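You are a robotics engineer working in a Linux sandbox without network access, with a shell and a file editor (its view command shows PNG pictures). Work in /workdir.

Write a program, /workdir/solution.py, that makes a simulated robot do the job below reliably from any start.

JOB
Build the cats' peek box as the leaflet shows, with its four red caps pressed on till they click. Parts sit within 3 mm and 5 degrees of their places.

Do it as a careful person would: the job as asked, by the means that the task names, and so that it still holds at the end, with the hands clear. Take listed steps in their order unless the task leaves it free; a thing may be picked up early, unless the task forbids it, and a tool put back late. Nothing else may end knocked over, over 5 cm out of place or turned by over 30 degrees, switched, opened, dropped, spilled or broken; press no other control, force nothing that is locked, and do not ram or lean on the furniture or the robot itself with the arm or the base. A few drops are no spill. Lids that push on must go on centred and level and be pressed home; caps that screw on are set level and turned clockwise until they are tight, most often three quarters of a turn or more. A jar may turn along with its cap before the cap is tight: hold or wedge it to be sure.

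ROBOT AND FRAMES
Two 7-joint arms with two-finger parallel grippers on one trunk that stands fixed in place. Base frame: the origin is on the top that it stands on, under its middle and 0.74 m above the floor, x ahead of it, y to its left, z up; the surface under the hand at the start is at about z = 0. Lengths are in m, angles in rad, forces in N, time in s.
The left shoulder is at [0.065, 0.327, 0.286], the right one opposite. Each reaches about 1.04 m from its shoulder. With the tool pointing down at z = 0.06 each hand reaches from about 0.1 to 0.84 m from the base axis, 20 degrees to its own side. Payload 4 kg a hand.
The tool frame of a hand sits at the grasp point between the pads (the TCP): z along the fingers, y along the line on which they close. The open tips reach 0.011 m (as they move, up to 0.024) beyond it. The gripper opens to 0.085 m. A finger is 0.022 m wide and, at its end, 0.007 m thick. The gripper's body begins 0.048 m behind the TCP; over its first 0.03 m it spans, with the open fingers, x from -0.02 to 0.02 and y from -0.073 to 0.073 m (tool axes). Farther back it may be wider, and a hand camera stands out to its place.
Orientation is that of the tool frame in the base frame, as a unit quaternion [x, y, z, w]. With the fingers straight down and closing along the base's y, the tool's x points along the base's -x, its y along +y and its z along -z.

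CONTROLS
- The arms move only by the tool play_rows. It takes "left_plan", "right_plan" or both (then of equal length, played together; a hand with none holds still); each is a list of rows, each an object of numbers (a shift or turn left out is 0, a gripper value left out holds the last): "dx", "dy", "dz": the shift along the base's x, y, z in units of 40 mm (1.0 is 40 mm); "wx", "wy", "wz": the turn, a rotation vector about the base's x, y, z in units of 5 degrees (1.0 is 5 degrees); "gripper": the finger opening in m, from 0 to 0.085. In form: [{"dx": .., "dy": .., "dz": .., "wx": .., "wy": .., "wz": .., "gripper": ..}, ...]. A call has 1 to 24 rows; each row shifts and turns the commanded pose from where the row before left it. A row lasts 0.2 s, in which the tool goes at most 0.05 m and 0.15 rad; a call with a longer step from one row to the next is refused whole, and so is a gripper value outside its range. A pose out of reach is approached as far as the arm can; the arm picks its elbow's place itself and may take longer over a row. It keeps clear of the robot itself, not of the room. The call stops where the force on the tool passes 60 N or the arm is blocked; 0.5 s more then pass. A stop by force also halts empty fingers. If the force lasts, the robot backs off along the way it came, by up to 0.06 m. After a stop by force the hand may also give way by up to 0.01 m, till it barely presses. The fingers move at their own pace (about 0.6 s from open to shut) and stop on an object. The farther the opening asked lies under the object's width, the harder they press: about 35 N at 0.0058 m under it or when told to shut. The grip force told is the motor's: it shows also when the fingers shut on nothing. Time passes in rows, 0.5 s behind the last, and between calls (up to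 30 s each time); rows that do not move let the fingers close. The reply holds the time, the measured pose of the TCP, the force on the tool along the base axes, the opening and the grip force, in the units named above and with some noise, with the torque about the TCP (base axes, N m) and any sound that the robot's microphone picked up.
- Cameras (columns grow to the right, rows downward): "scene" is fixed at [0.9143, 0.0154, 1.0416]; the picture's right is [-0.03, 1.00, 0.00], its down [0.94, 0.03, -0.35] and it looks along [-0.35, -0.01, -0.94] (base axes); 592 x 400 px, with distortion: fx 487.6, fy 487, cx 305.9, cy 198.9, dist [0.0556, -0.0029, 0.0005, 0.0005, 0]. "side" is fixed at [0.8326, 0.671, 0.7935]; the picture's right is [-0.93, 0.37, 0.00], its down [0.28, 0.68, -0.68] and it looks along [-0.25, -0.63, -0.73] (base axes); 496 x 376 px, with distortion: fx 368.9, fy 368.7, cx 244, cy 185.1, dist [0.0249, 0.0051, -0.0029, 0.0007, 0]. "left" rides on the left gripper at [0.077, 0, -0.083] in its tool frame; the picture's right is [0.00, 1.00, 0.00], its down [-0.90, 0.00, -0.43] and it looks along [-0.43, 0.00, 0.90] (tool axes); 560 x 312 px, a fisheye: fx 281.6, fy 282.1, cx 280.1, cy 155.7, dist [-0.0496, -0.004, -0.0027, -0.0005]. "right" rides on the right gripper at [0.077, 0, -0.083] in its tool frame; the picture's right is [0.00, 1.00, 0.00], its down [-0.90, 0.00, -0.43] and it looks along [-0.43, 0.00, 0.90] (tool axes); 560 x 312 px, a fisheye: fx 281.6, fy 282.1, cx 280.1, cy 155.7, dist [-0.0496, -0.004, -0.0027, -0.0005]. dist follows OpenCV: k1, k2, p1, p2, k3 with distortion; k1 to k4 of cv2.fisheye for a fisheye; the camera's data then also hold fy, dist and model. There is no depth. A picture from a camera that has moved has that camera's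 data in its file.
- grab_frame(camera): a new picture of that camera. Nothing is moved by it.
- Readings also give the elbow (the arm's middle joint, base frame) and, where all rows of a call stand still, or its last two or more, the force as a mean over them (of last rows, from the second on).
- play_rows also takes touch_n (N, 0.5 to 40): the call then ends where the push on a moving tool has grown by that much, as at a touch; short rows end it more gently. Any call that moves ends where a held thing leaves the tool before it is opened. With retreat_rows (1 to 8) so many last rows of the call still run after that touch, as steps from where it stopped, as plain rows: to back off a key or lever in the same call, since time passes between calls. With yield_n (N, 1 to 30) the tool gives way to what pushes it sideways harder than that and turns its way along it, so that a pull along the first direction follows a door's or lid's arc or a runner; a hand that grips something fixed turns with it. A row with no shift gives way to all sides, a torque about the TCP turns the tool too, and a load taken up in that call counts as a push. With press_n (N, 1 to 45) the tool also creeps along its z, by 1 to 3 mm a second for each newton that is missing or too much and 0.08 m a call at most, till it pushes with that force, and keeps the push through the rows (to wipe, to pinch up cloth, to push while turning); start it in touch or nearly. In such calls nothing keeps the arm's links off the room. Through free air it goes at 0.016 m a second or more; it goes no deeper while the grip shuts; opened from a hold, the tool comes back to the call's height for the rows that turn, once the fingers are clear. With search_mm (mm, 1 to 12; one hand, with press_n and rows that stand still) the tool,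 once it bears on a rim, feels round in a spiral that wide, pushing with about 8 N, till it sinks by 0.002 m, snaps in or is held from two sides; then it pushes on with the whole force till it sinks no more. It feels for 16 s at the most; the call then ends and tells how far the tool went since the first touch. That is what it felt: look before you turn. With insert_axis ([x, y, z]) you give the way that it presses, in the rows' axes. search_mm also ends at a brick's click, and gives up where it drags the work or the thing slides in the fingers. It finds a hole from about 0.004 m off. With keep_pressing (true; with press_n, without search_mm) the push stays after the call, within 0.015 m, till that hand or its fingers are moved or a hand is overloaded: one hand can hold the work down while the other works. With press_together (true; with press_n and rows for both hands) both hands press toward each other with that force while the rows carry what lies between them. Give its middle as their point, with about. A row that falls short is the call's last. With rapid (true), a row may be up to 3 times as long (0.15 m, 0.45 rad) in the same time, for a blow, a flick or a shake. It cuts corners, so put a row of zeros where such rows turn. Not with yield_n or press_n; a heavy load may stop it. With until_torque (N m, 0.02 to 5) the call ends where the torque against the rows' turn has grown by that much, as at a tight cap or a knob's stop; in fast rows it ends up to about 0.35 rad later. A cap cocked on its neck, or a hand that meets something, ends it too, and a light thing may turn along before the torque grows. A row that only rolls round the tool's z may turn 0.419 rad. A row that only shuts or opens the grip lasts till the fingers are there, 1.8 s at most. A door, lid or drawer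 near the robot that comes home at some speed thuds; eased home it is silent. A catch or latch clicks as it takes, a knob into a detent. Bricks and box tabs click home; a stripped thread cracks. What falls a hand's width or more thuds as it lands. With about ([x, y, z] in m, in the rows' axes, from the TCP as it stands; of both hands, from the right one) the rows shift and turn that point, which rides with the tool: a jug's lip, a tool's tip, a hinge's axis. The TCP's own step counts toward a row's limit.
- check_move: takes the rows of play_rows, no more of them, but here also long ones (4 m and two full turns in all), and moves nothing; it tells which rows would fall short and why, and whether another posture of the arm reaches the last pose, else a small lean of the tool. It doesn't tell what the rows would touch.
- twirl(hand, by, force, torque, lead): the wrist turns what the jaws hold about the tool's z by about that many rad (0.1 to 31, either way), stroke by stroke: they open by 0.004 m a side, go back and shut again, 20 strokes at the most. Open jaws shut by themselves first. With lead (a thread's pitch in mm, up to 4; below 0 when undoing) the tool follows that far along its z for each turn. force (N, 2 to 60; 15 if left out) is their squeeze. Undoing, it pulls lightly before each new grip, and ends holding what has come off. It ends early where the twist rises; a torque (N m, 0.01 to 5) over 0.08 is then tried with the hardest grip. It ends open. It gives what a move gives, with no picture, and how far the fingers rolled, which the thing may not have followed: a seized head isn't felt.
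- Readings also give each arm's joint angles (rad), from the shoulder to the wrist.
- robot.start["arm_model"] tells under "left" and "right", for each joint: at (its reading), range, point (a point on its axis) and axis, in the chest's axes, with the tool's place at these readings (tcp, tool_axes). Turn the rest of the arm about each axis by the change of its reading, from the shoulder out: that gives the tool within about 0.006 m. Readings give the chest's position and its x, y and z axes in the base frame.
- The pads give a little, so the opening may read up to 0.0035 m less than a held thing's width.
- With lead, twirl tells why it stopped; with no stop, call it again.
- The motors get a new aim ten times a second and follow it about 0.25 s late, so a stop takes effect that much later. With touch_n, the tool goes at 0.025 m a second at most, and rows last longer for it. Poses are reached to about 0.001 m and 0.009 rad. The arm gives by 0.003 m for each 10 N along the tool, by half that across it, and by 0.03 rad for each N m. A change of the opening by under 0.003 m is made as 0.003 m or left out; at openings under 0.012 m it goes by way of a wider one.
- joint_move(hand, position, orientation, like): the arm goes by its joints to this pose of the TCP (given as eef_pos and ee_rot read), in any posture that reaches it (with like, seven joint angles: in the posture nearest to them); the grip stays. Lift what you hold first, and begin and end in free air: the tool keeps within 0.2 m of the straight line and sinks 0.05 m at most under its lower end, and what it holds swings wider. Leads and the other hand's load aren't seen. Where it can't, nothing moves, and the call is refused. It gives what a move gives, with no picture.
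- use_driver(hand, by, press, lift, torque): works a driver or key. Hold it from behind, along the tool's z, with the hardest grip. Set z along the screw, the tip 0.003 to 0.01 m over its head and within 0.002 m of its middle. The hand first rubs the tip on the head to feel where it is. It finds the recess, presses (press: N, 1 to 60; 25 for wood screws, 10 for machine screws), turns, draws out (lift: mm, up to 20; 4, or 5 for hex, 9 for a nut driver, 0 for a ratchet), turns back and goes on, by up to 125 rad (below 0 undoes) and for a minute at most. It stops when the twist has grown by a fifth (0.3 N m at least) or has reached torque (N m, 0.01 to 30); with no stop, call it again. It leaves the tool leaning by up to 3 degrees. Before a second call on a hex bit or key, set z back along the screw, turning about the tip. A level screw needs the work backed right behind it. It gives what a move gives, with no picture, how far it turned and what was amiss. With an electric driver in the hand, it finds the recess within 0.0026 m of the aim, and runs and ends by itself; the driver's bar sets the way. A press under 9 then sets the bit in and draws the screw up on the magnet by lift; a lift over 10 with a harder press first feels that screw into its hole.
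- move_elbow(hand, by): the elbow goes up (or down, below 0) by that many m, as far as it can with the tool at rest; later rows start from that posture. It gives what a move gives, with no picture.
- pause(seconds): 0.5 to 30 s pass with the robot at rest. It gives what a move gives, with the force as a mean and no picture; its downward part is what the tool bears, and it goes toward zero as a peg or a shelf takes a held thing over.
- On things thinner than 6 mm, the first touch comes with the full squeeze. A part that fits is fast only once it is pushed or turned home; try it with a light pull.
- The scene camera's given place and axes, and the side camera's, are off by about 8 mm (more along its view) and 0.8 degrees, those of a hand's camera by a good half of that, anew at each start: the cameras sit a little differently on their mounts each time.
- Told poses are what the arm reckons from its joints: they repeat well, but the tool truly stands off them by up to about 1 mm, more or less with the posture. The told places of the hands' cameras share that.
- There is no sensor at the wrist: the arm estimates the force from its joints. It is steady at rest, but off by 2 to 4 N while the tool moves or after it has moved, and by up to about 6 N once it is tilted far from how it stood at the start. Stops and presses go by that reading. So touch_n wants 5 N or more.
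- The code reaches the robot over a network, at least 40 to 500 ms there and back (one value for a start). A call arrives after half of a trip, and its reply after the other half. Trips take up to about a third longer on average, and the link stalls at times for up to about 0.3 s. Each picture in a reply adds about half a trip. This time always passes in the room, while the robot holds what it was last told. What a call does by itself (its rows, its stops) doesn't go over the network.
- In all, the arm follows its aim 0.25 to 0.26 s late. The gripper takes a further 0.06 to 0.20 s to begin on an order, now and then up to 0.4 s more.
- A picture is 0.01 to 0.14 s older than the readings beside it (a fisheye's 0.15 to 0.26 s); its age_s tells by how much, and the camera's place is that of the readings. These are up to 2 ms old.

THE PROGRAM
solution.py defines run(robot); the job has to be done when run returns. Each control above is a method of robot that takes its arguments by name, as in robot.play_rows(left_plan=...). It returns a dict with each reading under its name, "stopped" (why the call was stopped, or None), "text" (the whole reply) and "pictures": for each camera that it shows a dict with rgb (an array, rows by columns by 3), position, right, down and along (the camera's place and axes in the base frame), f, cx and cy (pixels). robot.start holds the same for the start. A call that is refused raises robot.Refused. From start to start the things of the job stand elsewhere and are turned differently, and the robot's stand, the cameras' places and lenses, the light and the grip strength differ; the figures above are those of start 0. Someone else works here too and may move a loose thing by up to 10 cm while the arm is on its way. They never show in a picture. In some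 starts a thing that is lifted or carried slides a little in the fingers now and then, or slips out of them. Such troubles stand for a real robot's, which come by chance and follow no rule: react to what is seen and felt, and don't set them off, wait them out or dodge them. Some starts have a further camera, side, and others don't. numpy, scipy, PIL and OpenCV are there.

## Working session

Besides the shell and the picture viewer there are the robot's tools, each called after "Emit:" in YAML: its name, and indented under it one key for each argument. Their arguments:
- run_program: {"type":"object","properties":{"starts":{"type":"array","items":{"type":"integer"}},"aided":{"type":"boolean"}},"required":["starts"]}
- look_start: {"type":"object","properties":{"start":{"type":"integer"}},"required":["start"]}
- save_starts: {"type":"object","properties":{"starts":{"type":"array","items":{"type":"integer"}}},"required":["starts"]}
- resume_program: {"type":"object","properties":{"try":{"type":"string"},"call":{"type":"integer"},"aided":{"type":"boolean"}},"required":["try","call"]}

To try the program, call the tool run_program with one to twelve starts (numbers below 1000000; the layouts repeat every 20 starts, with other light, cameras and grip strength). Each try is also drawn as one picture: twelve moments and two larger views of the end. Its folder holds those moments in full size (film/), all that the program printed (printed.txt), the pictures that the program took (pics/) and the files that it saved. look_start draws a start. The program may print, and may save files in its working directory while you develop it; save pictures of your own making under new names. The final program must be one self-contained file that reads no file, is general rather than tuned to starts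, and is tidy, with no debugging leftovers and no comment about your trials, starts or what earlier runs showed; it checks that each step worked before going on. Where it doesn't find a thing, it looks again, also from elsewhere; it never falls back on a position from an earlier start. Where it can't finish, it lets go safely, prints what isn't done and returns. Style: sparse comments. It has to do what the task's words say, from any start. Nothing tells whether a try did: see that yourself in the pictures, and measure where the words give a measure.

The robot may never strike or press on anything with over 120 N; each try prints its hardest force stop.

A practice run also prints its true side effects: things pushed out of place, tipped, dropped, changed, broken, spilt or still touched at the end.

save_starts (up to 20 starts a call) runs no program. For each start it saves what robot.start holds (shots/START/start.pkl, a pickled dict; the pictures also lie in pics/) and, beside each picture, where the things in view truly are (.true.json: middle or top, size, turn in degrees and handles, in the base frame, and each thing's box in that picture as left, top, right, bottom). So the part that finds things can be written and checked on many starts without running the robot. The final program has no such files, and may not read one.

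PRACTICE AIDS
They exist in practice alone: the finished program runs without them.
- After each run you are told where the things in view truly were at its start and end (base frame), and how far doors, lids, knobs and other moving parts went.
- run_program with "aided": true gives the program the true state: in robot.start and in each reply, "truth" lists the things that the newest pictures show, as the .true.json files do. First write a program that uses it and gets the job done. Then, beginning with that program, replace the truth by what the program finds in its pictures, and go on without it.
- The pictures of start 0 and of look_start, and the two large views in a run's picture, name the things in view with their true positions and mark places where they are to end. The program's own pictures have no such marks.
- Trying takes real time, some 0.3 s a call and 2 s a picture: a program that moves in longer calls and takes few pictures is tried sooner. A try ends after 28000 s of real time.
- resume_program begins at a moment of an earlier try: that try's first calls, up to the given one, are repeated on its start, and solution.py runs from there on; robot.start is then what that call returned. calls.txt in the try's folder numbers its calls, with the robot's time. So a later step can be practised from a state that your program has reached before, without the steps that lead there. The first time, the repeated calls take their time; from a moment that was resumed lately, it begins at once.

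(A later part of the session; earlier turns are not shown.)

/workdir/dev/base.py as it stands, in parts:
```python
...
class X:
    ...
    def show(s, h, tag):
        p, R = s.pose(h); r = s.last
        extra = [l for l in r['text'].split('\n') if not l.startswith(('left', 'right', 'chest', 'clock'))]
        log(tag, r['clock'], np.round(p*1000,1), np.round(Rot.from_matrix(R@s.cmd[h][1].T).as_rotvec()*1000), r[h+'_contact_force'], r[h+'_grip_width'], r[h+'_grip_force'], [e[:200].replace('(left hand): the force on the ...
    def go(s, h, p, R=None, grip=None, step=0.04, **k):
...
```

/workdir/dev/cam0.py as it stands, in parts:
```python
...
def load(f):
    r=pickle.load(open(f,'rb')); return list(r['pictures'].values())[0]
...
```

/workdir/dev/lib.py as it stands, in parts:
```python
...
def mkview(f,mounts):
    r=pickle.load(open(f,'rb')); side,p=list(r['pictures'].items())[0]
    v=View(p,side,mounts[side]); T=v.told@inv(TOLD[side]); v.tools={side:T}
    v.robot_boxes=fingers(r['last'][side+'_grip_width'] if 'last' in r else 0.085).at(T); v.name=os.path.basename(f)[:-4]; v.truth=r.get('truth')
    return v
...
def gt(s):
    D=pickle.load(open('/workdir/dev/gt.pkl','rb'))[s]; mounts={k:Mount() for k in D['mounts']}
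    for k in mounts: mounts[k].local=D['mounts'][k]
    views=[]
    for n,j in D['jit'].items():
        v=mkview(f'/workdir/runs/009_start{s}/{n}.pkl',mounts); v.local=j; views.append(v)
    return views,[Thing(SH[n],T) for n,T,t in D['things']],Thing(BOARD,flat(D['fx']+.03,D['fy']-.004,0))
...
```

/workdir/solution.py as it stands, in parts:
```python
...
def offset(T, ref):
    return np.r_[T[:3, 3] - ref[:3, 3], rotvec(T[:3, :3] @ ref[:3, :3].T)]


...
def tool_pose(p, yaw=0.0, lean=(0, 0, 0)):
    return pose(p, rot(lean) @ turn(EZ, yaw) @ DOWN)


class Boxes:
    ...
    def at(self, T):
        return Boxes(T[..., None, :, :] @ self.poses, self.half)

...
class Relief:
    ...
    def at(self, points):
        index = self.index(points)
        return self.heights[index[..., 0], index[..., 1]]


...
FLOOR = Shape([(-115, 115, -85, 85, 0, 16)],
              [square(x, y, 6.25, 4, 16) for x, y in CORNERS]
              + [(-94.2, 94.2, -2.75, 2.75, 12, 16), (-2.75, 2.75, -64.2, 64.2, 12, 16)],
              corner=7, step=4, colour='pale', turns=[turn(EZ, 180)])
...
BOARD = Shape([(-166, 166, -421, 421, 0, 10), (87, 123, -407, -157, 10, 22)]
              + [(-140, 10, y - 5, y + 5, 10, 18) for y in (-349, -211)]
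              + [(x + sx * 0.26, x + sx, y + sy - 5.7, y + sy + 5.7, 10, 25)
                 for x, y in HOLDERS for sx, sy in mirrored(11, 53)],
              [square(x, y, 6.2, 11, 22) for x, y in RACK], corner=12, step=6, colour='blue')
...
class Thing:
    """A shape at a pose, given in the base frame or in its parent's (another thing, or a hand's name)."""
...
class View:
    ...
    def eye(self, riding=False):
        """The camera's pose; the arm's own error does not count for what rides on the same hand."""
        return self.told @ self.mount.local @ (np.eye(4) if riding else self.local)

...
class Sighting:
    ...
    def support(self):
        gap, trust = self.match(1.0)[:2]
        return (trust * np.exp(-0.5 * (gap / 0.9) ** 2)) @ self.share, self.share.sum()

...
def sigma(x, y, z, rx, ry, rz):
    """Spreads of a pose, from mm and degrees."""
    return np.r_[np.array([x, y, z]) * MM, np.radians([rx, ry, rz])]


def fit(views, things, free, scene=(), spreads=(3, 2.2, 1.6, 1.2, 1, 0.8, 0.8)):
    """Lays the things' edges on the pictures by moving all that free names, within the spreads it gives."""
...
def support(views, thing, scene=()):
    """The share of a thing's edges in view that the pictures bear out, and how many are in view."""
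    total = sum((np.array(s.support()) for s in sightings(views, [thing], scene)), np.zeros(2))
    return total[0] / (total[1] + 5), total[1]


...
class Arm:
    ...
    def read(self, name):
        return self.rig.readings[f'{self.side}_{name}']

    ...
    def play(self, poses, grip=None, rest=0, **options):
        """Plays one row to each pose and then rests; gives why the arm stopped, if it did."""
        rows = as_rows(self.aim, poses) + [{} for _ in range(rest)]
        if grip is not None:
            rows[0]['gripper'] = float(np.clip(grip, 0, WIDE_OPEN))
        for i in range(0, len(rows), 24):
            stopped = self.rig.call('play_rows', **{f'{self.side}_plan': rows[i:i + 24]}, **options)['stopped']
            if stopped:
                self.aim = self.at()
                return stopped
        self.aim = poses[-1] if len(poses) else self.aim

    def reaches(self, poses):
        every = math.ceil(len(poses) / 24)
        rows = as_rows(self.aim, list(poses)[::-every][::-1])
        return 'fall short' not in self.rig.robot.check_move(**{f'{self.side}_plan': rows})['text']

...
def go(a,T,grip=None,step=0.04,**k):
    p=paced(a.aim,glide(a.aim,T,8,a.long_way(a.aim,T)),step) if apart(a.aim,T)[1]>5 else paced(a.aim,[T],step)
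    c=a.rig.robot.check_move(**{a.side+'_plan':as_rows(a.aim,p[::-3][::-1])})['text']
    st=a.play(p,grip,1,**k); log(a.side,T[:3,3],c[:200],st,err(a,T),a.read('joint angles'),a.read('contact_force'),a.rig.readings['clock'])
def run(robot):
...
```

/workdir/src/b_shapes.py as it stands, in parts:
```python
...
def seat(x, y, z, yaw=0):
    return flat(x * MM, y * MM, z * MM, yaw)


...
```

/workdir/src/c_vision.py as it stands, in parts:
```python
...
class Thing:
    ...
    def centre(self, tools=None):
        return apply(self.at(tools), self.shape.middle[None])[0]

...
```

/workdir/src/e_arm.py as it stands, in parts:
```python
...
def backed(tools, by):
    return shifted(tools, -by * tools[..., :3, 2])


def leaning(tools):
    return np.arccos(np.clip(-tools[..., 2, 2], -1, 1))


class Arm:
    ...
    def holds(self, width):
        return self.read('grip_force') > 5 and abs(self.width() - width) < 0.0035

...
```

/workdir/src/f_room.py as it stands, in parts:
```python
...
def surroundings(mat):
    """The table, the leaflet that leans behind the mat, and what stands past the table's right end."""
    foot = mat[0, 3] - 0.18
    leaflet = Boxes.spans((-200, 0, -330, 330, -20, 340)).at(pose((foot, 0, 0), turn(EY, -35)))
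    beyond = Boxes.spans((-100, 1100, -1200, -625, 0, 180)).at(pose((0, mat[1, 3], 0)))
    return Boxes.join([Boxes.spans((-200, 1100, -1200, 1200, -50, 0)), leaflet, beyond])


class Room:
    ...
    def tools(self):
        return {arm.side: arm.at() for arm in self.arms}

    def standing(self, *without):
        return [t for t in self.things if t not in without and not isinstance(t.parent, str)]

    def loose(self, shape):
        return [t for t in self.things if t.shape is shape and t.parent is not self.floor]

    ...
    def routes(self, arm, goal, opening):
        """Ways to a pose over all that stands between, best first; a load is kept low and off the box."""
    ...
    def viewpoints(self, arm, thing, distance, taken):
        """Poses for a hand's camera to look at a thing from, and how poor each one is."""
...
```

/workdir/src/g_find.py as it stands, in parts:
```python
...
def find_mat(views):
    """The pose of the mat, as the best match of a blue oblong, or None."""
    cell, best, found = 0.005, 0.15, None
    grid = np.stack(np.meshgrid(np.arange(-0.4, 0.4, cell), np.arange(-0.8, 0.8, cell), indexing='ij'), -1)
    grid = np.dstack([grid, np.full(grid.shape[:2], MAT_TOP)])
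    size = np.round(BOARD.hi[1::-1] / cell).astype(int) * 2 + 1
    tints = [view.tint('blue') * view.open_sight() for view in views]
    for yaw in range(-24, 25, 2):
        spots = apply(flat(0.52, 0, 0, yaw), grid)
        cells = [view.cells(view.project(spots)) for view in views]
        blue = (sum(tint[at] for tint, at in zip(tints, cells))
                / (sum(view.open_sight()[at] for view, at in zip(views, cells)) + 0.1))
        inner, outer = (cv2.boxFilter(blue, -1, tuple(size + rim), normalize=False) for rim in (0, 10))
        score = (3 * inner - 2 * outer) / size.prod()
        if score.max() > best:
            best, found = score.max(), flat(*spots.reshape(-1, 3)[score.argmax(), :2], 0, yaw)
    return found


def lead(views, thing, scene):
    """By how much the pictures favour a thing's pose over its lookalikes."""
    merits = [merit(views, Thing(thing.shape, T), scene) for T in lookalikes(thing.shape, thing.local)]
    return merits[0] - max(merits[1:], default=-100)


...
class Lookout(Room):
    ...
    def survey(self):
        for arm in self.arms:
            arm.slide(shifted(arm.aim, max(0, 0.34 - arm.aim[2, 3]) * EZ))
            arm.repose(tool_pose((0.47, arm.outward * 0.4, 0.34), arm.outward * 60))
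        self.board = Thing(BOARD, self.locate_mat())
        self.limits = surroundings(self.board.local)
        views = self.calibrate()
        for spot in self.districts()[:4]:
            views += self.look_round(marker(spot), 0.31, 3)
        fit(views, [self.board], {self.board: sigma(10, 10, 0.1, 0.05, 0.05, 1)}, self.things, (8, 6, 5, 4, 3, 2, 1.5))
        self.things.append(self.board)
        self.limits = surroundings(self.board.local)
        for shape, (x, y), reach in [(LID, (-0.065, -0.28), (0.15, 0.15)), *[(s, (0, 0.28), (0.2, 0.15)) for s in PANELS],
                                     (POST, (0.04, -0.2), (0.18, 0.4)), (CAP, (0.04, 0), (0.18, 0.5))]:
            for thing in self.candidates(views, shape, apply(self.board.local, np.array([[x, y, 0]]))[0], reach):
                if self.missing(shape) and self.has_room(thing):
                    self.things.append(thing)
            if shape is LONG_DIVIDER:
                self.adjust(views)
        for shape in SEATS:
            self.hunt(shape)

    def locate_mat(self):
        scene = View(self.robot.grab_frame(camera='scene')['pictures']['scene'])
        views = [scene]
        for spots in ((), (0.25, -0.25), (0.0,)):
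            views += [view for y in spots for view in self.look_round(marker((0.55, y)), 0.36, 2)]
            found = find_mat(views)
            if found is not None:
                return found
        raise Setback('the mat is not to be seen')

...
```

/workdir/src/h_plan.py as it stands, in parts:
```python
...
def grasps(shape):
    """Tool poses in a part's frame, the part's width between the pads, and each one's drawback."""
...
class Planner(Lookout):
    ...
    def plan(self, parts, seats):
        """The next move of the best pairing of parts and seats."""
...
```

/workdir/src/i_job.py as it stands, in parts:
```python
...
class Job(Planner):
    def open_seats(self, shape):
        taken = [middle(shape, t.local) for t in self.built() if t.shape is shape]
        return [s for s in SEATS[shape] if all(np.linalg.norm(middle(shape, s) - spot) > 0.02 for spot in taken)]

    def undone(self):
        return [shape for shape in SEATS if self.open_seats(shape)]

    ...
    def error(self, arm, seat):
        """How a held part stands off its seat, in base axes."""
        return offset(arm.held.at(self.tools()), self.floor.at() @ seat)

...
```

```bash
cd /workdir && python3 - <<'E'
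s=open('src/g_find.py').read()
s=s.replace("for yaw in range(-24, 25, 2):","for yaw in range(-20, 21):")
s=s.replace('''        fit(views, [self.board], {self.board: sigma(10, 10, 0.1, 0.05, 0.05, 1)}, self.things, (8, 6, 5, 4, 3, 2, 1.5))
''','''        self.board.local = self.locate_mat(views)
        fit(views, [self.board], {self.board: sigma(10, 10, 0.1, 0.05, 0.05, 1)}, self.things, (6, 5, 4, 3, 2, 1.5, 1))
''')
s=s.replace('''        self.board = Thing(BOARD, self.locate_mat())
''','''        scene = View(self.robot.grab_frame(camera='scene')['pictures']['scene'])
        self.board = Thing(BOARD, self.locate_mat([scene]))
''')
s=s.replace('''    def locate_mat(self):
        scene = View(self.robot.grab_frame(camera='scene')['pictures']['scene'])
        views = [scene]
''','''    def locate_mat(self, views):
''')
open('src/g_find.py','w').write(s)
E
cat > dev/tail.py <<'E'


# ======== dev instrumentation ========
import pickle, time, traceback, resource
np.set_printoptions(precision=2, suppress=True, linewidth=200)
LOG = open('log.txt', 'w'); REC = open('rec.pkl', 'wb'); DUMP = open('dump.pkl', 'wb')
class G: n = 0; clock = 0; truth = None; job = None; k = 0; t0 = time.process_time()
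def log(*a): print(f'[{G.n} {G.clock:.0f}]', *a, file=LOG, flush=True)
_print = print
def print(*a): log('PRINT', *a); _print(*[str(x)[:90] for x in a])
def mmdeg(d): return np.r_[d[:3] * 1000, np.degrees(d[3:])]
def brief(T):
    return f'{np.round(T[:3,3]*1000).astype(int)} z{np.round(T[:3,2],2)} yaw{math.degrees(math.atan2(T[1,0],T[0,0])):.0f}'
class Proxy:
    def __init__(s, r): s.r = r; s.start = r.start; s.Refused = r.Refused; s.rec('start', r.start)
    def rec(s, name, r):
        q = dict(r)
        if q.get('pictures'): q['pictures'] = {c: {k: v for k, v in p.items() if k != 'rgb'} for c, p in q['pictures'].items()}
        pickle.dump((name, G.n, q), REC); REC.flush()
    def __getattr__(s, name):
        def f(**k):
            try: r = getattr(s.r, name)(**k)
            except s.r.Refused as e: log('REFUSED', name, e); s.rec(name, {'refused': str(e)}); raise
            G.n += 1; G.clock = r.get('clock', G.clock); s.rec(name, r)
            if r.get('truth'): G.truth = r['truth']
            for p in (r.get('pictures') or {}).values(): p['n'] = G.n
            if name == 'check_move':
                if 'fall short' in r['text']: log('check', r['text'][:260].replace('\n', ' '))
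            elif name != 'grab_frame':
                extra = [l for l in r['text'].split('\n') if not l.startswith(('left', 'right', 'chest', 'clock', 'truth'))]
                extra = [e.split('; the commanded')[0].replace('the force on the tool changed by as much as was asked', 'touch')[:200] for e in extra]
                if extra or name != 'play_rows': log('   ', name, *extra)
            return r
        return f
_vi = View.__init__
def _view_init(s, picture, *a): _vi(s, picture, *a); s.n = picture.get('n')
View.__init__ = _view_init
def dump(tag, views):
    J = G.job; G.k += 1
    things = [(t.shape.name, t.local, t.parent if not isinstance(t.parent, Thing) else 'floor') for t in J.things]
    pickle.dump(dict(k=G.k, tag=tag, n=G.n, things=things, truth=G.truth,
                     views=[(v.n, v.side, v.mount.local, v.local, v.tools, v.robot_boxes.poses, v.robot_boxes.half) for v in views],
                     arms=[(a.mount.local, a.camera, a.aim, a.grip) for a in J.arms]), DUMP); DUMP.flush()
    return f'#{G.k}'
def wrap(cls, name):
    def deco(after):
        old = getattr(cls, name)
        def new(*a, **k): return after(old, *a, **k)
        setattr(cls, name, new)
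    return deco
def true_gap(t):
    c = [(np.array(x['centre']) - t.centre(G.job.tools()), x) for x in G.truth or [] if x['name'].endswith(t.shape.name)]
    if not c: return ''
    d, x = min(c, key=lambda d: np.linalg.norm(d[0])); return f"true{np.round(d*1000,1)} yaw{x['yaw']} tilt{x['tilt']}"
@wrap(Job, 'survey')
def _(old, s):
    old(s); log('survey done cpu', round(time.process_time() - G.t0), 'mounts', *[mmdeg(offset(a.mount.local, np.eye(4))) for a in s.arms], dump('survey', []))
    for t in s.things: log('   ', t.shape.name, brief(t.at()))
@wrap(Job, 'adjust')
def _(old, s, views):
    old(s, views); log('adjust', np.array([support([v], s.floor, s.things)[0] for v in views[:8]]), dump('adjust', views))
@wrap(Job, 'candidates')
def _(old, s, views, shape, *a):
    r = old(s, views, shape, *a); log('cand', shape.name, [(round(support(views, t, s.standing())[0], 2), np.round(t.centre() * 1000).astype(int).tolist()) for t in r[:7]].__repr__().replace('np.float64', ''), dump('cand', views)); return r
@wrap(Job, 'inspect')
def _(old, s, t, views):
    n = len(views); r = old(s, t, views)
    log('inspect', t.shape.name, r, f'+{len(views)-n}', round(support(views, t, s.standing())[0], 2), round(lead(views, t, s.standing())), brief(t.local), true_gap(t), dump('inspect', views)); return r
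@wrap(Job, 'plan')
def _(old, s, parts, seats):
    t = time.process_time(); p = old(s, parts, seats); P, W, C = grasps(p.part.shape)
    log('PLAN', p.part.shape.name, round(p.cost, 2), brief(p.part.local), 'seat', np.round(p.seat[:3, 3] * 1000), *[f'{a.side} {brief(P[g])}' for a, g in p.holds],
        'lean', round(math.degrees(leaning(p.part.local @ P[p.holds[0][1]]))), round(math.degrees(leaning(s.floor.at() @ p.seat @ P[p.holds[-1][1]]))), 'cpu', round(time.process_time() - t, 1), dump('plan', []))
    G.seat = p.seat; return p
@wrap(Job, 'take')
def _(old, s, arm, part, Gp, *a):
    log('take', arm.side, 'err', mmdeg(offset(arm.at(), part.at(s.tools()) @ Gp)), true_gap(part))
    try: old(s, arm, part, Gp, *a)
    finally: log('   width', arm.read('grip_width'), arm.read('grip_force'), arm.read('contact_force'))
    G.nominal = part.local
@wrap(Job, 'gauge')
def _(old, s, arm, views, box=False):
    f = s.floor.local.copy(); r = old(s, arm, views, box)
    log('gauge', np.array([support([v], t, s.things)[0] for t in (arm.held, s.floor) for v in views]), 'inhand', mmdeg(offset(arm.held.local, G.nominal)), 'floor', mmdeg(offset(s.floor.local, f))[[0, 1, 2, 5]],
        'obs', mmdeg(offset(views[-1].local, np.eye(4)))[:3], 'err', mmdeg(s.error(arm, G.seat)) if box else '', dump('gauge', views)); return r
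@wrap(Arm, 'slide')
def _(old, s, goal, *a, **k):
    r = old(s, goal, *a, **k)
    if s.held and 'touch_n' in k and s.room.error(s, G.seat)[:2] @ s.room.error(s, G.seat)[:2] < 1e-4: log('      at', mmdeg(s.room.error(s, G.seat)), s.read('contact_force'), s.read('ft_torque'))
    return r
@wrap(Job, 'confirm')
def _(old, s, arm, part, seat):
    _fit = globals()['fit']
    def spy(views, *a, **k):
        r = _fit(views, *a, **k); log('confirm', mmdeg(offset(part.local, seat)), round(support(views, part, s.things)[0], 2), true_gap(part), dump('confirm', views)); return r
    globals()['fit'] = spy
    try: old(s, arm, part, seat)
    finally: globals()['fit'] = _fit
_ji = Job.__init__
def _job_init(s, r): G.job = s; _ji(s, r)
Job.__init__ = _job_init
_run = run
def run(robot):
    try: _run(Proxy(robot))
    except Exception: log(traceback.format_exc()); _print('CRASH', traceback.format_exc()[-300:])
    log('END cpu', round(time.process_time() - G.t0), 'MB', resource.getrusage(0).ru_maxrss // 1024)
E
cat > mk.sh <<'E'
#!/bin/bash
cd /workdir; if [ "$1" = final ]; then cat src/*.py > solution.py; else cat src/*.py dev/tail.py > solution.py; fi; python3 -m py_compile solution.py && rm -rf __pycache__
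E
chmod +x mk.sh; ./mk.sh
cat > dev/fake.py <<'E'
# crude kinematic stand-in that renders nothing: only to shake out exceptions in planning/motion code
exec(open('/workdir/dev/lib.py').read())
class Fake:
    class Refused(Exception): pass
    def __init__(s,k):
        s.start=pickle.load(open(f'/workdir/shots/{k}/start.pkl','rb'))
for s in map(int,sys.argv[1:]):
    views,things,board=gt(s); J=Job(Fake(s%20)); J.board=board; J.things=[board]+things; J.floor=[t for t in things if t.shape is FLOOR][0]; J.limits=surroundings(board.local)
    for a in J.arms:
        a.aim=tool_pose((0.42,a.outward*0.52,0.28),a.outward*60); J.readings[a.side+'_eef_pos']=a.aim[:3,3]; J.readings[a.side+'_ee_rot']=Rotation.from_matrix(a.aim[:3,:3]).as_quat()
    while J.undone():
        sh=J.undone()[0]; t=time.time()
        if not J.loose(sh): print('none',sh.name); break
        p=J.plan(J.loose(sh),J.open_seats(sh)); P=grasps(sh)[0]; t1=time.time()
        arm,g=p.holds[0]; r=J.routes(arm,backed(p.part.local@P[g],.05),0.03); vp=J.viewpoints(arm,p.part,0.2,[]); t2=time.time()
        print(s,sh.name,round(p.cost,2),np.round(p.part.centre()*1000),np.round(p.seat[:2,3]*1000),[(a.side,np.round(P[g][:3,3]*1000).tolist()) for a,g in p.holds],round(math.degrees(leaning(p.part.local@P[p.holds[0][1]]))),round(math.degrees(leaning(J.floor.at()@p.seat@P[p.holds[-1][1]]))),round(t1-t,1),round(t2-t1,2),round(vp[1].min(),1))
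        p.part.parent,p.part.local=J.floor,p.seat
E
python3 dev/fake.py 101 109 116
```

```text
101 long divider 0.0 [655. 355.  39.] [0. 0.] [('left', [-20.0, 0.0, 67.0])] 0 0 0.4 0.1 1.3
101 short divider 0.05 [605. 354.  41.] [0. 0.] [('left', [-30.0, 0.0, 67.0])] 0 0 0.2 0.09 1.8
101 post 0.0 [ 628. -368.   43.] [97. 67.] [('right', [0.0, 0.0, 65.0])] 0 0 0.4 0.07 1.1
101 post 0.0 [ 635. -107.   53.] [-97. -67.] [('right', [0.0, 0.0, 65.0])] 0 0 0.2 0.07 1.3
101 post 3.86 [ 595. -404.   13.] [-97.  67.] [('right', [0.0, 20.0, 27.0]), ('left', [-2.0, 0.0, 64.0])] 1 15 0.8 0.07 1.3
101 post 3.85 [ 524. -404.   13.] [ 97. -67.] [('right', [0.0, 20.0, 27.0]), ('left', [-2.0, 0.0, 64.0])] 1 15 0.4 0.07 1.1
101 long wall 0.05 [405. 355.  38.] [ 0. 67.] [('left', [-30.0, 0.0, 63.0])] 0 0 0.5 0.07 1.4
101 long wall 0.05 [455. 355.  38.] [  0. -67.] [('left', [-30.0, 0.0, 63.0])] 0 0 0.2 0.07 1.5
101 short wall 0.09 [505. 354.  39.] [-97.   0.] [('left', [-30.0, 0.0, 63.0])] 0 0 0.3 0.07 1.6
101 short wall 0.09 [555. 354.  39.] [97.  0.] [('left', [-30.0, 0.0, 63.0])] 0 0 0.1 0.07 1.6
101 lid 0.02 [ 465. -205.   33.] [0. 0.] [('right', [0.0, 0.0, 34.0])] 0 0 0.1 0.07 0.5
101 cap 0.88 [ 686. -125.   19.] [-97.  67.] [('right', [0.0, 0.0, 31.0])] 0 0 0.9 0.07 0.9
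101 cap 0.92 [648. 110.  18.] [ 97. -67.] [('left', [0.0, 0.0, 31.0])] 1 0 0.6 0.07 1.1
101 cap 1.06 [648. -10.  18.] [-97. -67.] [('right', [0.0, 0.0, 31.0])] 0 0 0.4 0.07 1.5
101 cap 1.19 [690.  82.  18.] [97. 67.] [('left', [0.0, 0.0, 31.0])] 0 0 0.2 0.07 1.6
109 long divider 0.0 [655. 254.  40.] [0. 0.] [('left', [-20.0, 0.0, 67.0])] 0 0 0.2 0.07 1.4
109 short divider 0.05 [605. 255.  40.] [0. 0.] [('left', [-30.0, 0.0, 67.0])] 0 0 0.1 0.07 1.9
109 post 0.0 [ 635. -207.   54.] [97. 67.] [('right', [0.0, 0.0, 65.0])] 0 0 0.3 0.07 1.2
109 post 0.04 [ 635. -405.   54.] [ 97. -67.] [('right', [0.0, 0.0, 65.0])] 0 0 0.2 0.07 1.1
109 post 0.0 [ 616. -467.   43.] [-97.  67.] [('right', [0.0, 0.0, 65.0])] 0 0 0.1 0.07 1.1
109 post 0.0 [ 561. -473.   43.] [-97. -67.] [('right', [0.0, 0.0, 65.0])] 0 0 0.1 0.07 1.1
109 long wall 0.05 [405. 255.  39.] [ 0. 67.] [('left', [-30.0, 0.0, 63.0])] 0 0 0.4 0.07 1.4
109 long wall 0.05 [455. 255.  38.] [  0. -67.] [('left', [-30.0, 0.0, 63.0])] 0 0 0.2 0.07 1.4
109 short wall 0.09 [555. 254.  39.] [-97.   0.] [('left', [-30.0, 0.0, 63.0])] 0 0 0.3 0.07 1.8
109 short wall 0.09 [505. 254.  39.] [97.  0.] [('left', [-30.0, 0.0, 63.0])] 0 0 0.1 0.07 1.7
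109 lid 0.02 [ 465. -305.   33.] [0. 0.] [('right', [0.0, 0.0, 34.0])] 0 0 0.1 0.07 0.4
109 cap 0.92 [ 648. -110.   18.] [-97.  67.] [('right', [0.0, 0.0, 31.0])] 0 0 0.8 0.07 1.1
109 cap 0.92 [626. -31.  18.] [97. 67.] [('right', [0.0, 0.0, 31.0])] 0 0 0.6 0.07 1.3
109 cap 2.46 [711. 185.  13.] [ 97. -67.] [('left', [5.0, 9.0, 28.0])] 11 30 0.3 0.07 1.1
109 cap 5.44 [733. 212.  10.] [-97. -67.] [('left', [-0.0, 0.0, -7.0]), ('right', [0.0, 0.0, 27.0])] 0 0 0.9 0.07 1.6
116 long divider 0.0 [655. 455.  40.] [0. 0.] [('left', [-20.0, 0.0, 67.0])] 0 0 0.2 0.07 1.6
116 short divider 0.05 [605. 455.  40.] [0. 0.] [('left', [-30.0, 0.0, 67.0])] 0 0 0.1 0.07 1.8
116 post 0.0 [ 553. -274.   43.] [-97.  67.] [('right', [0.0, 0.0, 65.0])] 0 0 0.3 0.07 1.2
116 post 0.0 [595. -24.  53.] [ 97. -67.] [('left', [0.0, 0.0, 65.0])] 0 0 0.2 0.07 1.5
116 post 0.07 [635. -73.  53.] [-97. -67.] [('right', [0.0, 0.0, 65.0])] 0 0 0.1 0.07 1.3
116 post 3.86 [ 598. -315.   12.] [97. 67.] [('right', [0.0, 20.0, 27.0]), ('left', [-2.0, 0.0, 64.0])] 1 15 0.3 0.07 1.2
116 long wall 0.05 [405. 455.  39.] [ 0. 67.] [('left', [-30.0, 0.0, 63.0])] 0 0 0.3 0.07 1.4
116 long wall 0.05 [455. 455.  38.] [  0. -67.] [('left', [-30.0, 0.0, 63.0])] 0 0 0.2 0.07 1.4
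116 short wall 0.09 [505. 455.  39.] [-97.   0.] [('left', [-30.0, 0.0, 63.0])] 0 0 0.2 0.07 1.5
116 short wall 0.09 [555. 455.  39.] [97.  0.] [('left', [-30.0, 0.0, 63.0])] 0 0 0.1 0.07 1.6
116 lid 0.02 [ 465. -105.   33.] [0. 0.] [('left', [0.0, 0.0, 34.0])] 0 0 0.1 0.07 0.8
116 cap 0.93 [511. 347.  18.] [-97.  67.] [('left', [0.0, 0.0, 31.0])] 0 0 0.7 0.07 0.6
116 cap 0.93 [648. 210.  18.] [-97. -67.] [('left', [0.0, 0.0, 31.0])] 0 0 0.5 0.07 1.0
116 cap 0.93 [648. 150.  18.] [ 97. -67.] [('left', [0.0, 0.0, 31.0])] 0 0 0.3 0.07 1.0
116 cap 0.94 [648. 270.  18.] [97. 67.] [('left', [0.0, 0.0, 31.0])] 0 0 0.2 0.07 0.9
```

Emit:
run_program:
  starts: [200,201,209,216]
  aided: true

```text
start 200: the program crashed; ended at 5 s after 2 calls; force stops 0; side effects: none; picture: runs/011_start200/film.png
truly, at the start (base frame, m): corner post middle [0.635, -0.305, 0.053], turned -180.0 degrees; corner post middle [0.635, -0.239, 0.053], turned 90.0 degrees; corner post middle [0.612, -0.367, 0.042], turned -70.0 degrees; corner post middle [0.635, -0.107, 0.053], turned -180.0 degrees; long wall middle [0.455, 0.355, 0.038], turned 90.0 degrees; short wall middle [0.555, 0.355, 0.039], turned 90.0 degrees; long wall middle [0.405, 0.355, 0.038], turned 90.0 degrees; short wall middle [0.505, 0.355, 0.039], turned 90.0 degrees; long divider middle [0.655, 0.355, 0.04], turned 90.0 degrees; short divider middle [0.605, 0.355, 0.041], turned 90.0 degrees; peek box lid middle [0.465, -0.205, 0.033], turned 90.0 degrees; post cap middle [0.648, -0.01, 0.02], turned 90.0 degrees; post cap middle [0.648, 0.05, 0.02], turned 90.0 degrees; post cap middle [0.648, 0.11, 0.02], turned 90.0 degrees; post cap middle [0.648, 0.17, 0.02], turned 90.0 degrees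; peek box floor middle [0.5, 0.08, 0.018], turned 90.0 degrees
truly, at the end (base frame, m): corner post middle [0.635, -0.305, 0.053], turned -180.0 degrees; corner post middle [0.635, -0.239, 0.053], turned 90.0 degrees; corner post middle [0.612, -0.367, 0.042], turned -70.0 degrees; corner post middle [0.635, -0.107, 0.053], turned -180.0 degrees; long wall middle [0.455, 0.355, 0.038], turned 90.0 degrees; short wall middle [0.555, 0.355, 0.039], turned 90.0 degrees; long wall middle [0.405, 0.355, 0.038], turned 90.0 degrees; short wall middle [0.505, 0.355, 0.039], turned 90.0 degrees; long divider middle [0.655, 0.355, 0.04], turned 90.0 degrees; short divider middle [0.605, 0.355, 0.041], turned 90.0 degrees; peek box lid middle [0.465, -0.205, 0.033], turned 90.0 degrees; post cap middle [0.648, -0.01, 0.02], turned 90.0 degrees; post cap middle [0.648, 0.05, 0.02], turned 90.0 degrees; post cap middle [0.648, 0.11, 0.02], turned 90.0 degrees; post cap middle [0.648, 0.17, 0.02], turned 90.0 degrees; peek box floor middle [0.5, 0.08, 0.018], turned 90.0 degrees
  try: _run(Proxy(robot))
         ~~~~^^^^^^^^^^^^^^
  File "solution.py", line 1654, in run
    job.build()
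    ~~~~~~~~~^^
  File "solution.py", line 1456, in build
    self.survey()
    ~~~~~~~~~~~^^
  File "solution.py", line 1708, in new
    def new(*a, **k): return after(old, *a, **k)
                             ~~~~~^^^^^^^^^^^^^^
  File "solution.py", line 1717, in _
    old(s); log('survey done cpu', round(time.process_time() - G.t0), 'mounts', *[mmdeg(offset(a.mount.local, np.eye(4))) for a in s.arms], dump('survey', []))
    ~~~^^^
  File "solution.py", line 1165, in survey
    arm.repose(tool_pose((0.47, arm.outward * 0.4, 0.34), arm.outward * 60))
    ~~~~~~~~~~^^^^^^^^^^^^^^^^^^^^^^^^^^^^^^^^^^^^^^^^^^^^^^^^^^^^^^^^^^^^^^
  File "solution.py", line 942, in repose
    self.room.call('joint_move', hand=self.side, position=T[:3, 3].tolist(), like=list(map(float, like)),
    ~~~~~~~~~~~~~~^^^^^^^^^^^^^^^^^^^^^^^^^^^^^^^^^^^^^^^^^^^^^^^^^^^^^^^^^^^^^^^^^^^^^^^^^^^^^^^^^^^^^^^
                   orientation=Rotation.from_matrix(T[:3, :3]).as_quat().tolist())
                   ^^^^^^^^^^^^^^^^^^^^^^^^^^^^^^^^^^^^^^^^^^^^^^^^^^^^^^^^^^^^^^^
  File "solution.py", line 974, in call
    self.readings = getattr(self.robot, name)(**arguments)
                    ~~~~~~~~~~~~~~~~~~~~~~~~~^^^^^^^^^^^^^
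  File "solution.py", line 1692, in f
    if extra or name != 'play_rows': log('   ', name, *extra)
                                     ~~~^^^^^^^^^^^^^^^^^^^^^
  File "solution.py", line 1668, in log
    def log(*a): print(f'[{G.n} {G.clock:.0f}]', *a, file=LOG, flush=True)
                 ~~~~~^^^^^^^^^^^^^^^^^^^^^^^^^^^^^^^^^^^^^^^^^^^^^^^^^^^^
TypeError: print() got an unexpected keyword argument 'file'

During handling of the above exception, another exception occurred:

Traceback (most recent call last):
  File "solution.py", line 1765, in run
    except Exception: log(traceback.format_exc()); _print('CRASH', traceback.format_exc()[-300:])
                      ~~~^^^^^^^^^^^^^^^^^^^^^^^^
  File "solution.py", line 1668, in log
    def log(*a): print(f'[{G.n} {G.clock:.0f}]', *a, file=LOG, flush=True)
                 ~~~~~^^^^^^^^^^^^^^^^^^^^^^^^^^^^^^^^^^^^^^^^^^^^^^^^^^^^
TypeError: print() got an unexpected keyword argument 'file'

start 201: the program crashed; ended at 5 s after 2 calls; force stops 0; side effects: none; picture: runs/011_start201/film.png
truly, at the start (base frame, m): corner post middle [0.628, -0.369, 0.042], turned 157.0 degrees; corner post middle [0.595, -0.404, 0.013], turned -159.0 degrees; corner post middle [0.524, -0.404, 0.013], turned 165.0 degrees; corner post middle [0.635, -0.107, 0.053], turned 180.0 degrees; long wall middle [0.455, 0.355, 0.038], turned 90.0 degrees; short wall middle [0.555, 0.355, 0.039], turned 90.0 degrees; long wall middle [0.405, 0.355, 0.038], turned 90.0 degrees; short wall middle [0.505, 0.355, 0.039], turned 90.0 degrees; long divider middle [0.655, 0.355, 0.04], turned 90.0 degrees; short divider middle [0.605, 0.355, 0.041], turned 90.0 degrees; peek box lid middle [0.465, -0.205, 0.033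], turned 90.0 degrees; post cap middle [0.648, -0.01, 0.02], turned 90.0 degrees; post cap middle [0.686, -0.125, 0.02], turned 55.0 degrees; post cap middle [0.648, 0.11, 0.02], turned 90.0 degrees; post cap middle [0.691, 0.082, 0.02], turned 68.0 degrees; peek box floor middle [0.5, 0.08, 0.018], turned 90.0 degrees
truly, at the end (base frame, m): corner post middle [0.628, -0.369, 0.042], turned 157.0 degrees; corner post middle [0.595, -0.404, 0.013], turned -159.0 degrees; corner post middle [0.524, -0.404, 0.013], turned 165.0 degrees; corner post middle [0.635, -0.107, 0.053], turned 180.0 degrees; long wall middle [0.455, 0.355, 0.038], turned 90.0 degrees; short wall middle [0.555, 0.355, 0.039], turned 90.0 degrees; long wall middle [0.405, 0.355, 0.038], turned 90.0 degrees; short wall middle [0.505, 0.355, 0.039], turned 90.0 degrees; long divider middle [0.655, 0.355, 0.04], turned 90.0 degrees; short divider middle [0.605, 0.355, 0.041], turned 90.0 degrees; peek box lid middle [0.465, -0.205, 0.033], turned 90.0 degrees; post cap middle [0.648, -0.01, 0.02], turned 90.0 degrees; post cap middle [0.686, -0.125, 0.02], turned 55.0 degrees; post cap middle [0.648, 0.11, 0.02], turned 90.0 degrees; post cap middle [0.691, 0.082, 0.02], turned 68.0 degrees; peek box leaflet middle [0.206, 0.031, 0.133], turned 84.0 degrees
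  try: _run(Proxy(robot))
         ~~~~^^^^^^^^^^^^^^
  File "solution.py", line 1654, in run
    job.build()
    ~~~~~~~~~^^
  File "solution.py", line 1456, in build
    self.survey()
    ~~~~~~~~~~~^^
  File "solution.py", line 1708, in new
    def new(*a, **k): return after(old, *a, **k)
                             ~~~~~^^^^^^^^^^^^^^
  File "solution.py", line 1717, in _
    old(s); log('survey done cpu', round(time.process_time() - G.t0), 'mounts', *[mmdeg(offset(a.mount.local, np.eye(4))) for a in s.arms], dump('survey', []))
    ~~~^^^
  File "solution.py", line 1165, in survey
    arm.repose(tool_pose((0.47, arm.outward * 0.4, 0.34), arm.outward * 60))
    ~~~~~~~~~~^^^^^^^^^^^^^^^^^^^^^^^^^^^^^^^^^^^^^^^^^^^^^^^^^^^^^^^^^^^^^^
  File "solution.py", line 942, in repose
    self.room.call('joint_move', hand=self.side, position=T[:3, 3].tolist(), like=list(map(float, like)),
    ~~~~~~~~~~~~~~^^^^^^^^^^^^^^^^^^^^^^^^^^^^^^^^^^^^^^^^^^^^^^^^^^^^^^^^^^^^^^^^^^^^^^^^^^^^^^^^^^^^^^^
                   orientation=Rotation.from_matrix(T[:3, :3]).as_quat().tolist())
                   ^^^^^^^^^^^^^^^^^^^^^^^^^^^^^^^^^^^^^^^^^^^^^^^^^^^^^^^^^^^^^^^
  File "solution.py", line 974, in call
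    self.readings = getattr(self.robot, name)(**arguments)
                    ~~~~~~~~~~~~~~~~~~~~~~~~~^^^^^^^^^^^^^
  File "solution.py", line 1692, in f
    if extra or name != 'play_rows': log('   ', name, *extra)
                                     ~~~^^^^^^^^^^^^^^^^^^^^^
  File "solution.py", line 1668, in log
    def log(*a): print(f'[{G.n} {G.clock:.0f}]', *a, file=LOG, flush=True)
                 ~~~~~^^^^^^^^^^^^^^^^^^^^^^^^^^^^^^^^^^^^^^^^^^^^^^^^^^^^
TypeError: print() got an unexpected keyword argument 'file'

During handling of the above exception, another exception occurred:

Traceback (most recent call last):
  File "solution.py", line 1765, in run
    except Exception: log(traceback.format_exc()); _print('CRASH', traceback.format_exc()[-300:])
                      ~~~^^^^^^^^^^^^^^^^^^^^^^^^
  File "solution.py", line 1668, in log
    def log(*a): print(f'[{G.n} {G.clock:.0f}]', *a, file=LOG, flush=True)
                 ~~~~~^^^^^^^^^^^^^^^^^^^^^^^^^^^^^^^^^^^^^^^^^^^^^^^^^^^^
TypeError: print() got an unexpected keyword argument 'file'

start 209: the program crashed; ended at 5 s after 2 calls; force stops 0; side effects: none; picture: runs/011_start209/film.png
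truly, at the start (base frame, m): corner post middle [0.635, -0.405, 0.053], turned 180.0 degrees; corner post middle [0.616, -0.467, 0.042], turned 11.0 degrees; corner post middle [0.561, -0.473, 0.042], turned -44.0 degrees; corner post middle [0.635, -0.207, 0.053], turned 180.0 degrees; long wall middle [0.455, 0.255, 0.038], turned 90.0 degrees; short wall middle [0.555, 0.255, 0.039], turned 90.0 degrees; long wall middle [0.405, 0.255, 0.038], turned 90.0 degrees; short wall middle [0.505, 0.255, 0.039], turned 90.0 degrees; long divider middle [0.655, 0.255, 0.04], turned 90.0 degrees; short divider middle [0.605, 0.255, 0.041], turned 90.0 degrees; peek box lid middle [0.465, -0.305, 0.033], turned 90.0 degrees; post cap middle [0.648, -0.11, 0.02], turned 90.0 degrees; post cap middle [0.626, -0.031, 0.02], turned 6.0 degrees; post cap middle [0.733, 0.213, 0.01], turned -157.0 degrees; post cap middle [0.712, 0.185, 0.014], turned 142.0 degrees; peek box leaflet middle [0.206, 0.064, 0.133], turned 88.0 degrees
truly, at the end (base frame, m): corner post middle [0.635, -0.405, 0.053], turned 180.0 degrees; corner post middle [0.616, -0.467, 0.042], turned 11.0 degrees; corner post middle [0.561, -0.473, 0.042], turned -44.0 degrees; corner post middle [0.635, -0.207, 0.053], turned 180.0 degrees; long wall middle [0.455, 0.255, 0.038], turned 90.0 degrees; short wall middle [0.555, 0.255, 0.039], turned 90.0 degrees; long wall middle [0.405, 0.255, 0.038], turned 90.0 degrees; short wall middle [0.505, 0.255, 0.039], turned 90.0 degrees; long divider middle [0.655, 0.255, 0.04], turned 90.0 degrees; short divider middle [0.605, 0.255, 0.041], turned 90.0 degrees; peek box lid middle [0.465, -0.305, 0.033], turned 90.0 degrees; post cap middle [0.648, -0.11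, 0.02], turned 90.0 degrees; post cap middle [0.626, -0.031, 0.02], turned 6.0 degrees; post cap middle [0.733, 0.213, 0.01], turned -157.0 degrees; post cap middle [0.712, 0.185, 0.014], turned 142.0 degrees; peek box floor middle [0.5, -0.02, 0.018], turned 90.0 degrees
  try: _run(Proxy(robot))
         ~~~~^^^^^^^^^^^^^^
  File "solution.py", line 1654, in run
    job.build()
    ~~~~~~~~~^^
  File "solution.py", line 1456, in build
    self.survey()
    ~~~~~~~~~~~^^
  File "solution.py", line 1708, in new
    def new(*a, **k): return after(old, *a, **k)
                             ~~~~~^^^^^^^^^^^^^^
  File "solution.py", line 1717, in _
    old(s); log('survey done cpu', round(time.process_time() - G.t0), 'mounts', *[mmdeg(offset(a.mount.local, np.eye(4))) for a in s.arms], dump('survey', []))
    ~~~^^^
  File "solution.py", line 1165, in survey
    arm.repose(tool_pose((0.47, arm.outward * 0.4, 0.34), arm.outward * 60))
    ~~~~~~~~~~^^^^^^^^^^^^^^^^^^^^^^^^^^^^^^^^^^^^^^^^^^^^^^^^^^^^^^^^^^^^^^
  File "solution.py", line 942, in repose
    self.room.call('joint_move', hand=self.side, position=T[:3, 3].tolist(), like=list(map(float, like)),
    ~~~~~~~~~~~~~~^^^^^^^^^^^^^^^^^^^^^^^^^^^^^^^^^^^^^^^^^^^^^^^^^^^^^^^^^^^^^^^^^^^^^^^^^^^^^^^^^^^^^^^
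                   orientation=Rotation.from_matrix(T[:3, :3]).as_quat().tolist())
                   ^^^^^^^^^^^^^^^^^^^^^^^^^^^^^^^^^^^^^^^^^^^^^^^^^^^^^^^^^^^^^^^
  File "solution.py", line 974, in call
    self.readings = getattr(self.robot, name)(**arguments)
                    ~~~~~~~~~~~~~~~~~~~~~~~~~^^^^^^^^^^^^^
  File "solution.py", line 1692, in f
    if extra or name != 'play_rows': log('   ', name, *extra)
                                     ~~~^^^^^^^^^^^^^^^^^^^^^
  File "solution.py", line 1668, in log
    def log(*a): print(f'[{G.n} {G.clock:.0f}]', *a, file=LOG, flush=True)
                 ~~~~~^^^^^^^^^^^^^^^^^^^^^^^^^^^^^^^^^^^^^^^^^^^^^^^^^^^^
TypeError: print() got an unexpected keyword argument 'file'

During handling of the above exception, another exception occurred:

Traceback (most recent call last):
  File "solution.py", line 1765, in run
    except Exception: log(traceback.format_exc()); _print('CRASH', traceback.format_exc()[-300:])
                      ~~~^^^^^^^^^^^^^^^^^^^^^^^^
  File "solution.py", line 1668, in log
    def log(*a): print(f'[{G.n} {G.clock:.0f}]', *a, file=LOG, flush=True)
                 ~~~~~^^^^^^^^^^^^^^^^^^^^^^^^^^^^^^^^^^^^^^^^^^^^^^^^^^^^
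TypeError: print() got an unexpected keyword argument 'file'

start 216: the program crashed; ended at 6 s after 2 calls; force stops 0; side effects: none; picture: runs/011_start216/film.png
truly, at the start (base frame, m): corner post middle [0.553, -0.274, 0.042], turned -101.0 degrees; corner post middle [0.599, -0.315, 0.013], turned 152.0 degrees; corner post middle [0.635, -0.073, 0.053], turned 0.0 degrees; corner post middle [0.595, -0.024, 0.052], turned -168.0 degrees; long wall middle [0.455, 0.455, 0.038], turned 90.0 degrees; short wall middle [0.555, 0.455, 0.039], turned 90.0 degrees; long wall middle [0.405, 0.455, 0.038], turned 90.0 degrees; short wall middle [0.505, 0.455, 0.039], turned 90.0 degrees; long divider middle [0.655, 0.455, 0.04], turned 90.0 degrees; short divider middle [0.605, 0.455, 0.041], turned 90.0 degrees; peek box lid middle [0.465, -0.105, 0.033], turned 90.0 degrees; post cap middle [0.511, 0.347, 0.02], turned -29.0 degrees; post cap middle [0.648, 0.15, 0.02], turned 90.0 degrees; post cap middle [0.648, 0.21, 0.02], turned 90.0 degrees; post cap middle [0.648, 0.27, 0.02], turned 90.0 degrees; peek box floor middle [0.5, 0.18, 0.018], turned 90.0 degrees
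truly, at the end (base frame, m): corner post middle [0.553, -0.274, 0.042], turned -101.0 degrees; corner post middle [0.599, -0.315, 0.013], turned 152.0 degrees; corner post middle [0.635, -0.073, 0.053], turned 0.0 degrees; corner post middle [0.595, -0.024, 0.052], turned -168.0 degrees; long wall middle [0.455, 0.455, 0.038], turned 90.0 degrees; short wall middle [0.555, 0.455, 0.039], turned 90.0 degrees; long wall middle [0.405, 0.455, 0.038], turned 90.0 degrees; short wall middle [0.505, 0.455, 0.039], turned 90.0 degrees; long divider middle [0.655, 0.455, 0.04], turned 90.0 degrees; short divider middle [0.605, 0.455, 0.041], turned 90.0 degrees; peek box lid middle [0.465, -0.105, 0.033], turned 90.0 degrees; post cap middle [0.511, 0.347, 0.02], turned -29.0 degrees; post cap middle [0.648, 0.15, 0.02], turned 90.0 degrees; post cap middle [0.648, 0.21, 0.02], turned 90.0 degrees; post cap middle [0.648, 0.27, 0.02], turned 90.0 degrees; tea towel middle [0.75, -0.602, 0.142], its own corners [[0.917, -0.715, 0.14], [0.915, -0.711, 0.142], [0.908, -0.712, 0.143], [0.904, -0.712, 0.146]], 27% lying open
  try: _run(Proxy(robot))
         ~~~~^^^^^^^^^^^^^^
  File "solution.py", line 1654, in run
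    job.build()
    ~~~~~~~~~^^
  File "solution.py", line 1456, in build
    self.survey()
    ~~~~~~~~~~~^^
  File "solution.py", line 1708, in new
    def new(*a, **k): return after(old, *a, **k)
                             ~~~~~^^^^^^^^^^^^^^
  File "solution.py", line 1717, in _
    old(s); log('survey done cpu', round(time.process_time() - G.t0), 'mounts', *[mmdeg(offset(a.mount.local, np.eye(4))) for a in s.arms], dump('survey', []))
    ~~~^^^
  File "solution.py", line 1165, in survey
    arm.repose(tool_pose((0.47, arm.outward * 0.4, 0.34), arm.outward * 60))
    ~~~~~~~~~~^^^^^^^^^^^^^^^^^^^^^^^^^^^^^^^^^^^^^^^^^^^^^^^^^^^^^^^^^^^^^^
  File "solution.py", line 942, in repose
    self.room.call('joint_move', hand=self.side, position=T[:3, 3].tolist(), like=list(map(float, like)),
    ~~~~~~~~~~~~~~^^^^^^^^^^^^^^^^^^^^^^^^^^^^^^^^^^^^^^^^^^^^^^^^^^^^^^^^^^^^^^^^^^^^^^^^^^^^^^^^^^^^^^^
                   orientation=Rotation.from_matrix(T[:3, :3]).as_quat().tolist())
                   ^^^^^^^^^^^^^^^^^^^^^^^^^^^^^^^^^^^^^^^^^^^^^^^^^^^^^^^^^^^^^^^
  File "solution.py", line 974, in call
    self.readings = getattr(self.robot, name)(**arguments)
                    ~~~~~~~~~~~~~~~~~~~~~~~~~^^^^^^^^^^^^^
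  File "solution.py", line 1692, in f
    if extra or name != 'play_rows': log('   ', name, *extra)
                                     ~~~^^^^^^^^^^^^^^^^^^^^^
  File "solution.py", line 1668, in log
    def log(*a): print(f'[{G.n} {G.clock:.0f}]', *a, file=LOG, flush=True)
                 ~~~~~^^^^^^^^^^^^^^^^^^^^^^^^^^^^^^^^^^^^^^^^^^^^^^^^^^^^
TypeError: print() got an unexpected keyword argument 'file'

During handling of the above exception, another exception occurred:

Traceback (most recent call last):
  File "solution.py", line 1765, in run
    except Exception: log(traceback.format_exc()); _print('CRASH', traceback.format_exc()[-300:])
                      ~~~^^^^^^^^^^^^^^^^^^^^^^^^
  File "solution.py", line 1668, in log
    def log(*a): print(f'[{G.n} {G.clock:.0f}]', *a, file=LOG, flush=True)
                 ~~~~~^^^^^^^^^^^^^^^^^^^^^^^^^^^^^^^^^^^^^^^^^^^^^^^^^^^^
TypeError: print() got an unexpected keyword argument 'file'
```

```bash
cd /workdir && python3 - <<'E'
s=open('dev/tail.py').read()
s=s.replace("def log(*a): print(f'[{G.n} {G.clock:.0f}]', *a, file=LOG, flush=True)\n_print = print\n","_print = print\ndef log(*a): _print(f'[{G.n} {G.clock:.0f}]', *a, file=LOG, flush=True)\n")
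s=s.replace("_print('CRASH', traceback.format_exc()[-300:])","_print('CRASH')").replace("log('PRINT', *a); _print(*[str(x)[:90] for x in a])","log('PRINT', *a)")
open('dev/tail.py','w').write(s)
E
./mk.sh
```

```text
(no output)
```

Emit:
run_program:
  starts: [200]
  aided: true

```text
start 200: the program ran to its end; ended at 1475 s after 771 calls; force stops 0; side effects: none; picture: runs/012_start200/film.png
truly, at the start (base frame, m): corner post middle [0.635, -0.305, 0.053], turned -180.0 degrees; corner post middle [0.635, -0.239, 0.053], turned 90.0 degrees; corner post middle [0.612, -0.367, 0.042], turned -70.0 degrees; corner post middle [0.635, -0.107, 0.053], turned -180.0 degrees; long wall middle [0.455, 0.355, 0.038], turned 90.0 degrees; short wall middle [0.555, 0.355, 0.039], turned 90.0 degrees; long wall middle [0.405, 0.355, 0.038], turned 90.0 degrees; short wall middle [0.505, 0.355, 0.039], turned 90.0 degrees; long divider middle [0.655, 0.355, 0.04], turned 90.0 degrees; short divider middle [0.605, 0.355, 0.041], turned 90.0 degrees; peek box lid middle [0.465, -0.205, 0.033], turned 90.0 degrees; post cap middle [0.648, -0.01, 0.02], turned 90.0 degrees; post cap middle [0.648, 0.05, 0.02], turned 90.0 degrees; post cap middle [0.648, 0.11, 0.02], turned 90.0 degrees; post cap middle [0.648, 0.17, 0.02], turned 90.0 degrees; peek box floor middle [0.5, 0.08, 0.018], turned 90.0 degrees
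truly, at the end (base frame, m): corner post middle [0.433, -0.017, 0.057], turned 2.0 degrees; corner post middle [0.433, 0.181, 0.058], turned -90.0 degrees; corner post middle [0.567, 0.177, 0.057], turned -180.0 degrees; corner post middle [0.567, -0.016, 0.057], turned 91.0 degrees; long wall middle [0.432, 0.083, 0.082], turned -90.0 degrees; short wall middle [0.555, 0.355, 0.039], turned 90.0 degrees; long wall middle [0.667, 0.169, 0.025], turned -90.0 degrees; short wall middle [0.505, 0.355, 0.039], turned 90.0 degrees; long divider middle [0.5, 0.08, 0.052], turned 90.0 degrees; short divider middle [0.499, 0.08, 0.053], turned -180.0 degrees; peek box lid middle [0.465, -0.205, 0.033], turned 90.0 degrees; post cap middle [0.648, -0.01, 0.02], turned 90.0 degrees; post cap middle [0.648, 0.05, 0.02], turned 90.0 degrees; post cap middle [0.648, 0.11, 0.02], turned 90.0 degrees; post cap middle [0.648, 0.17, 0.02], turned 90.0 degrees; tea towel middle [0.75, -0.701, 0.142], its own corners [[0.917, -0.815, 0.14], [0.915, -0.811, 0.142], [0.909, -0.812, 0.143], [0.904, -0.812, 0.146]], 27% lying open
```

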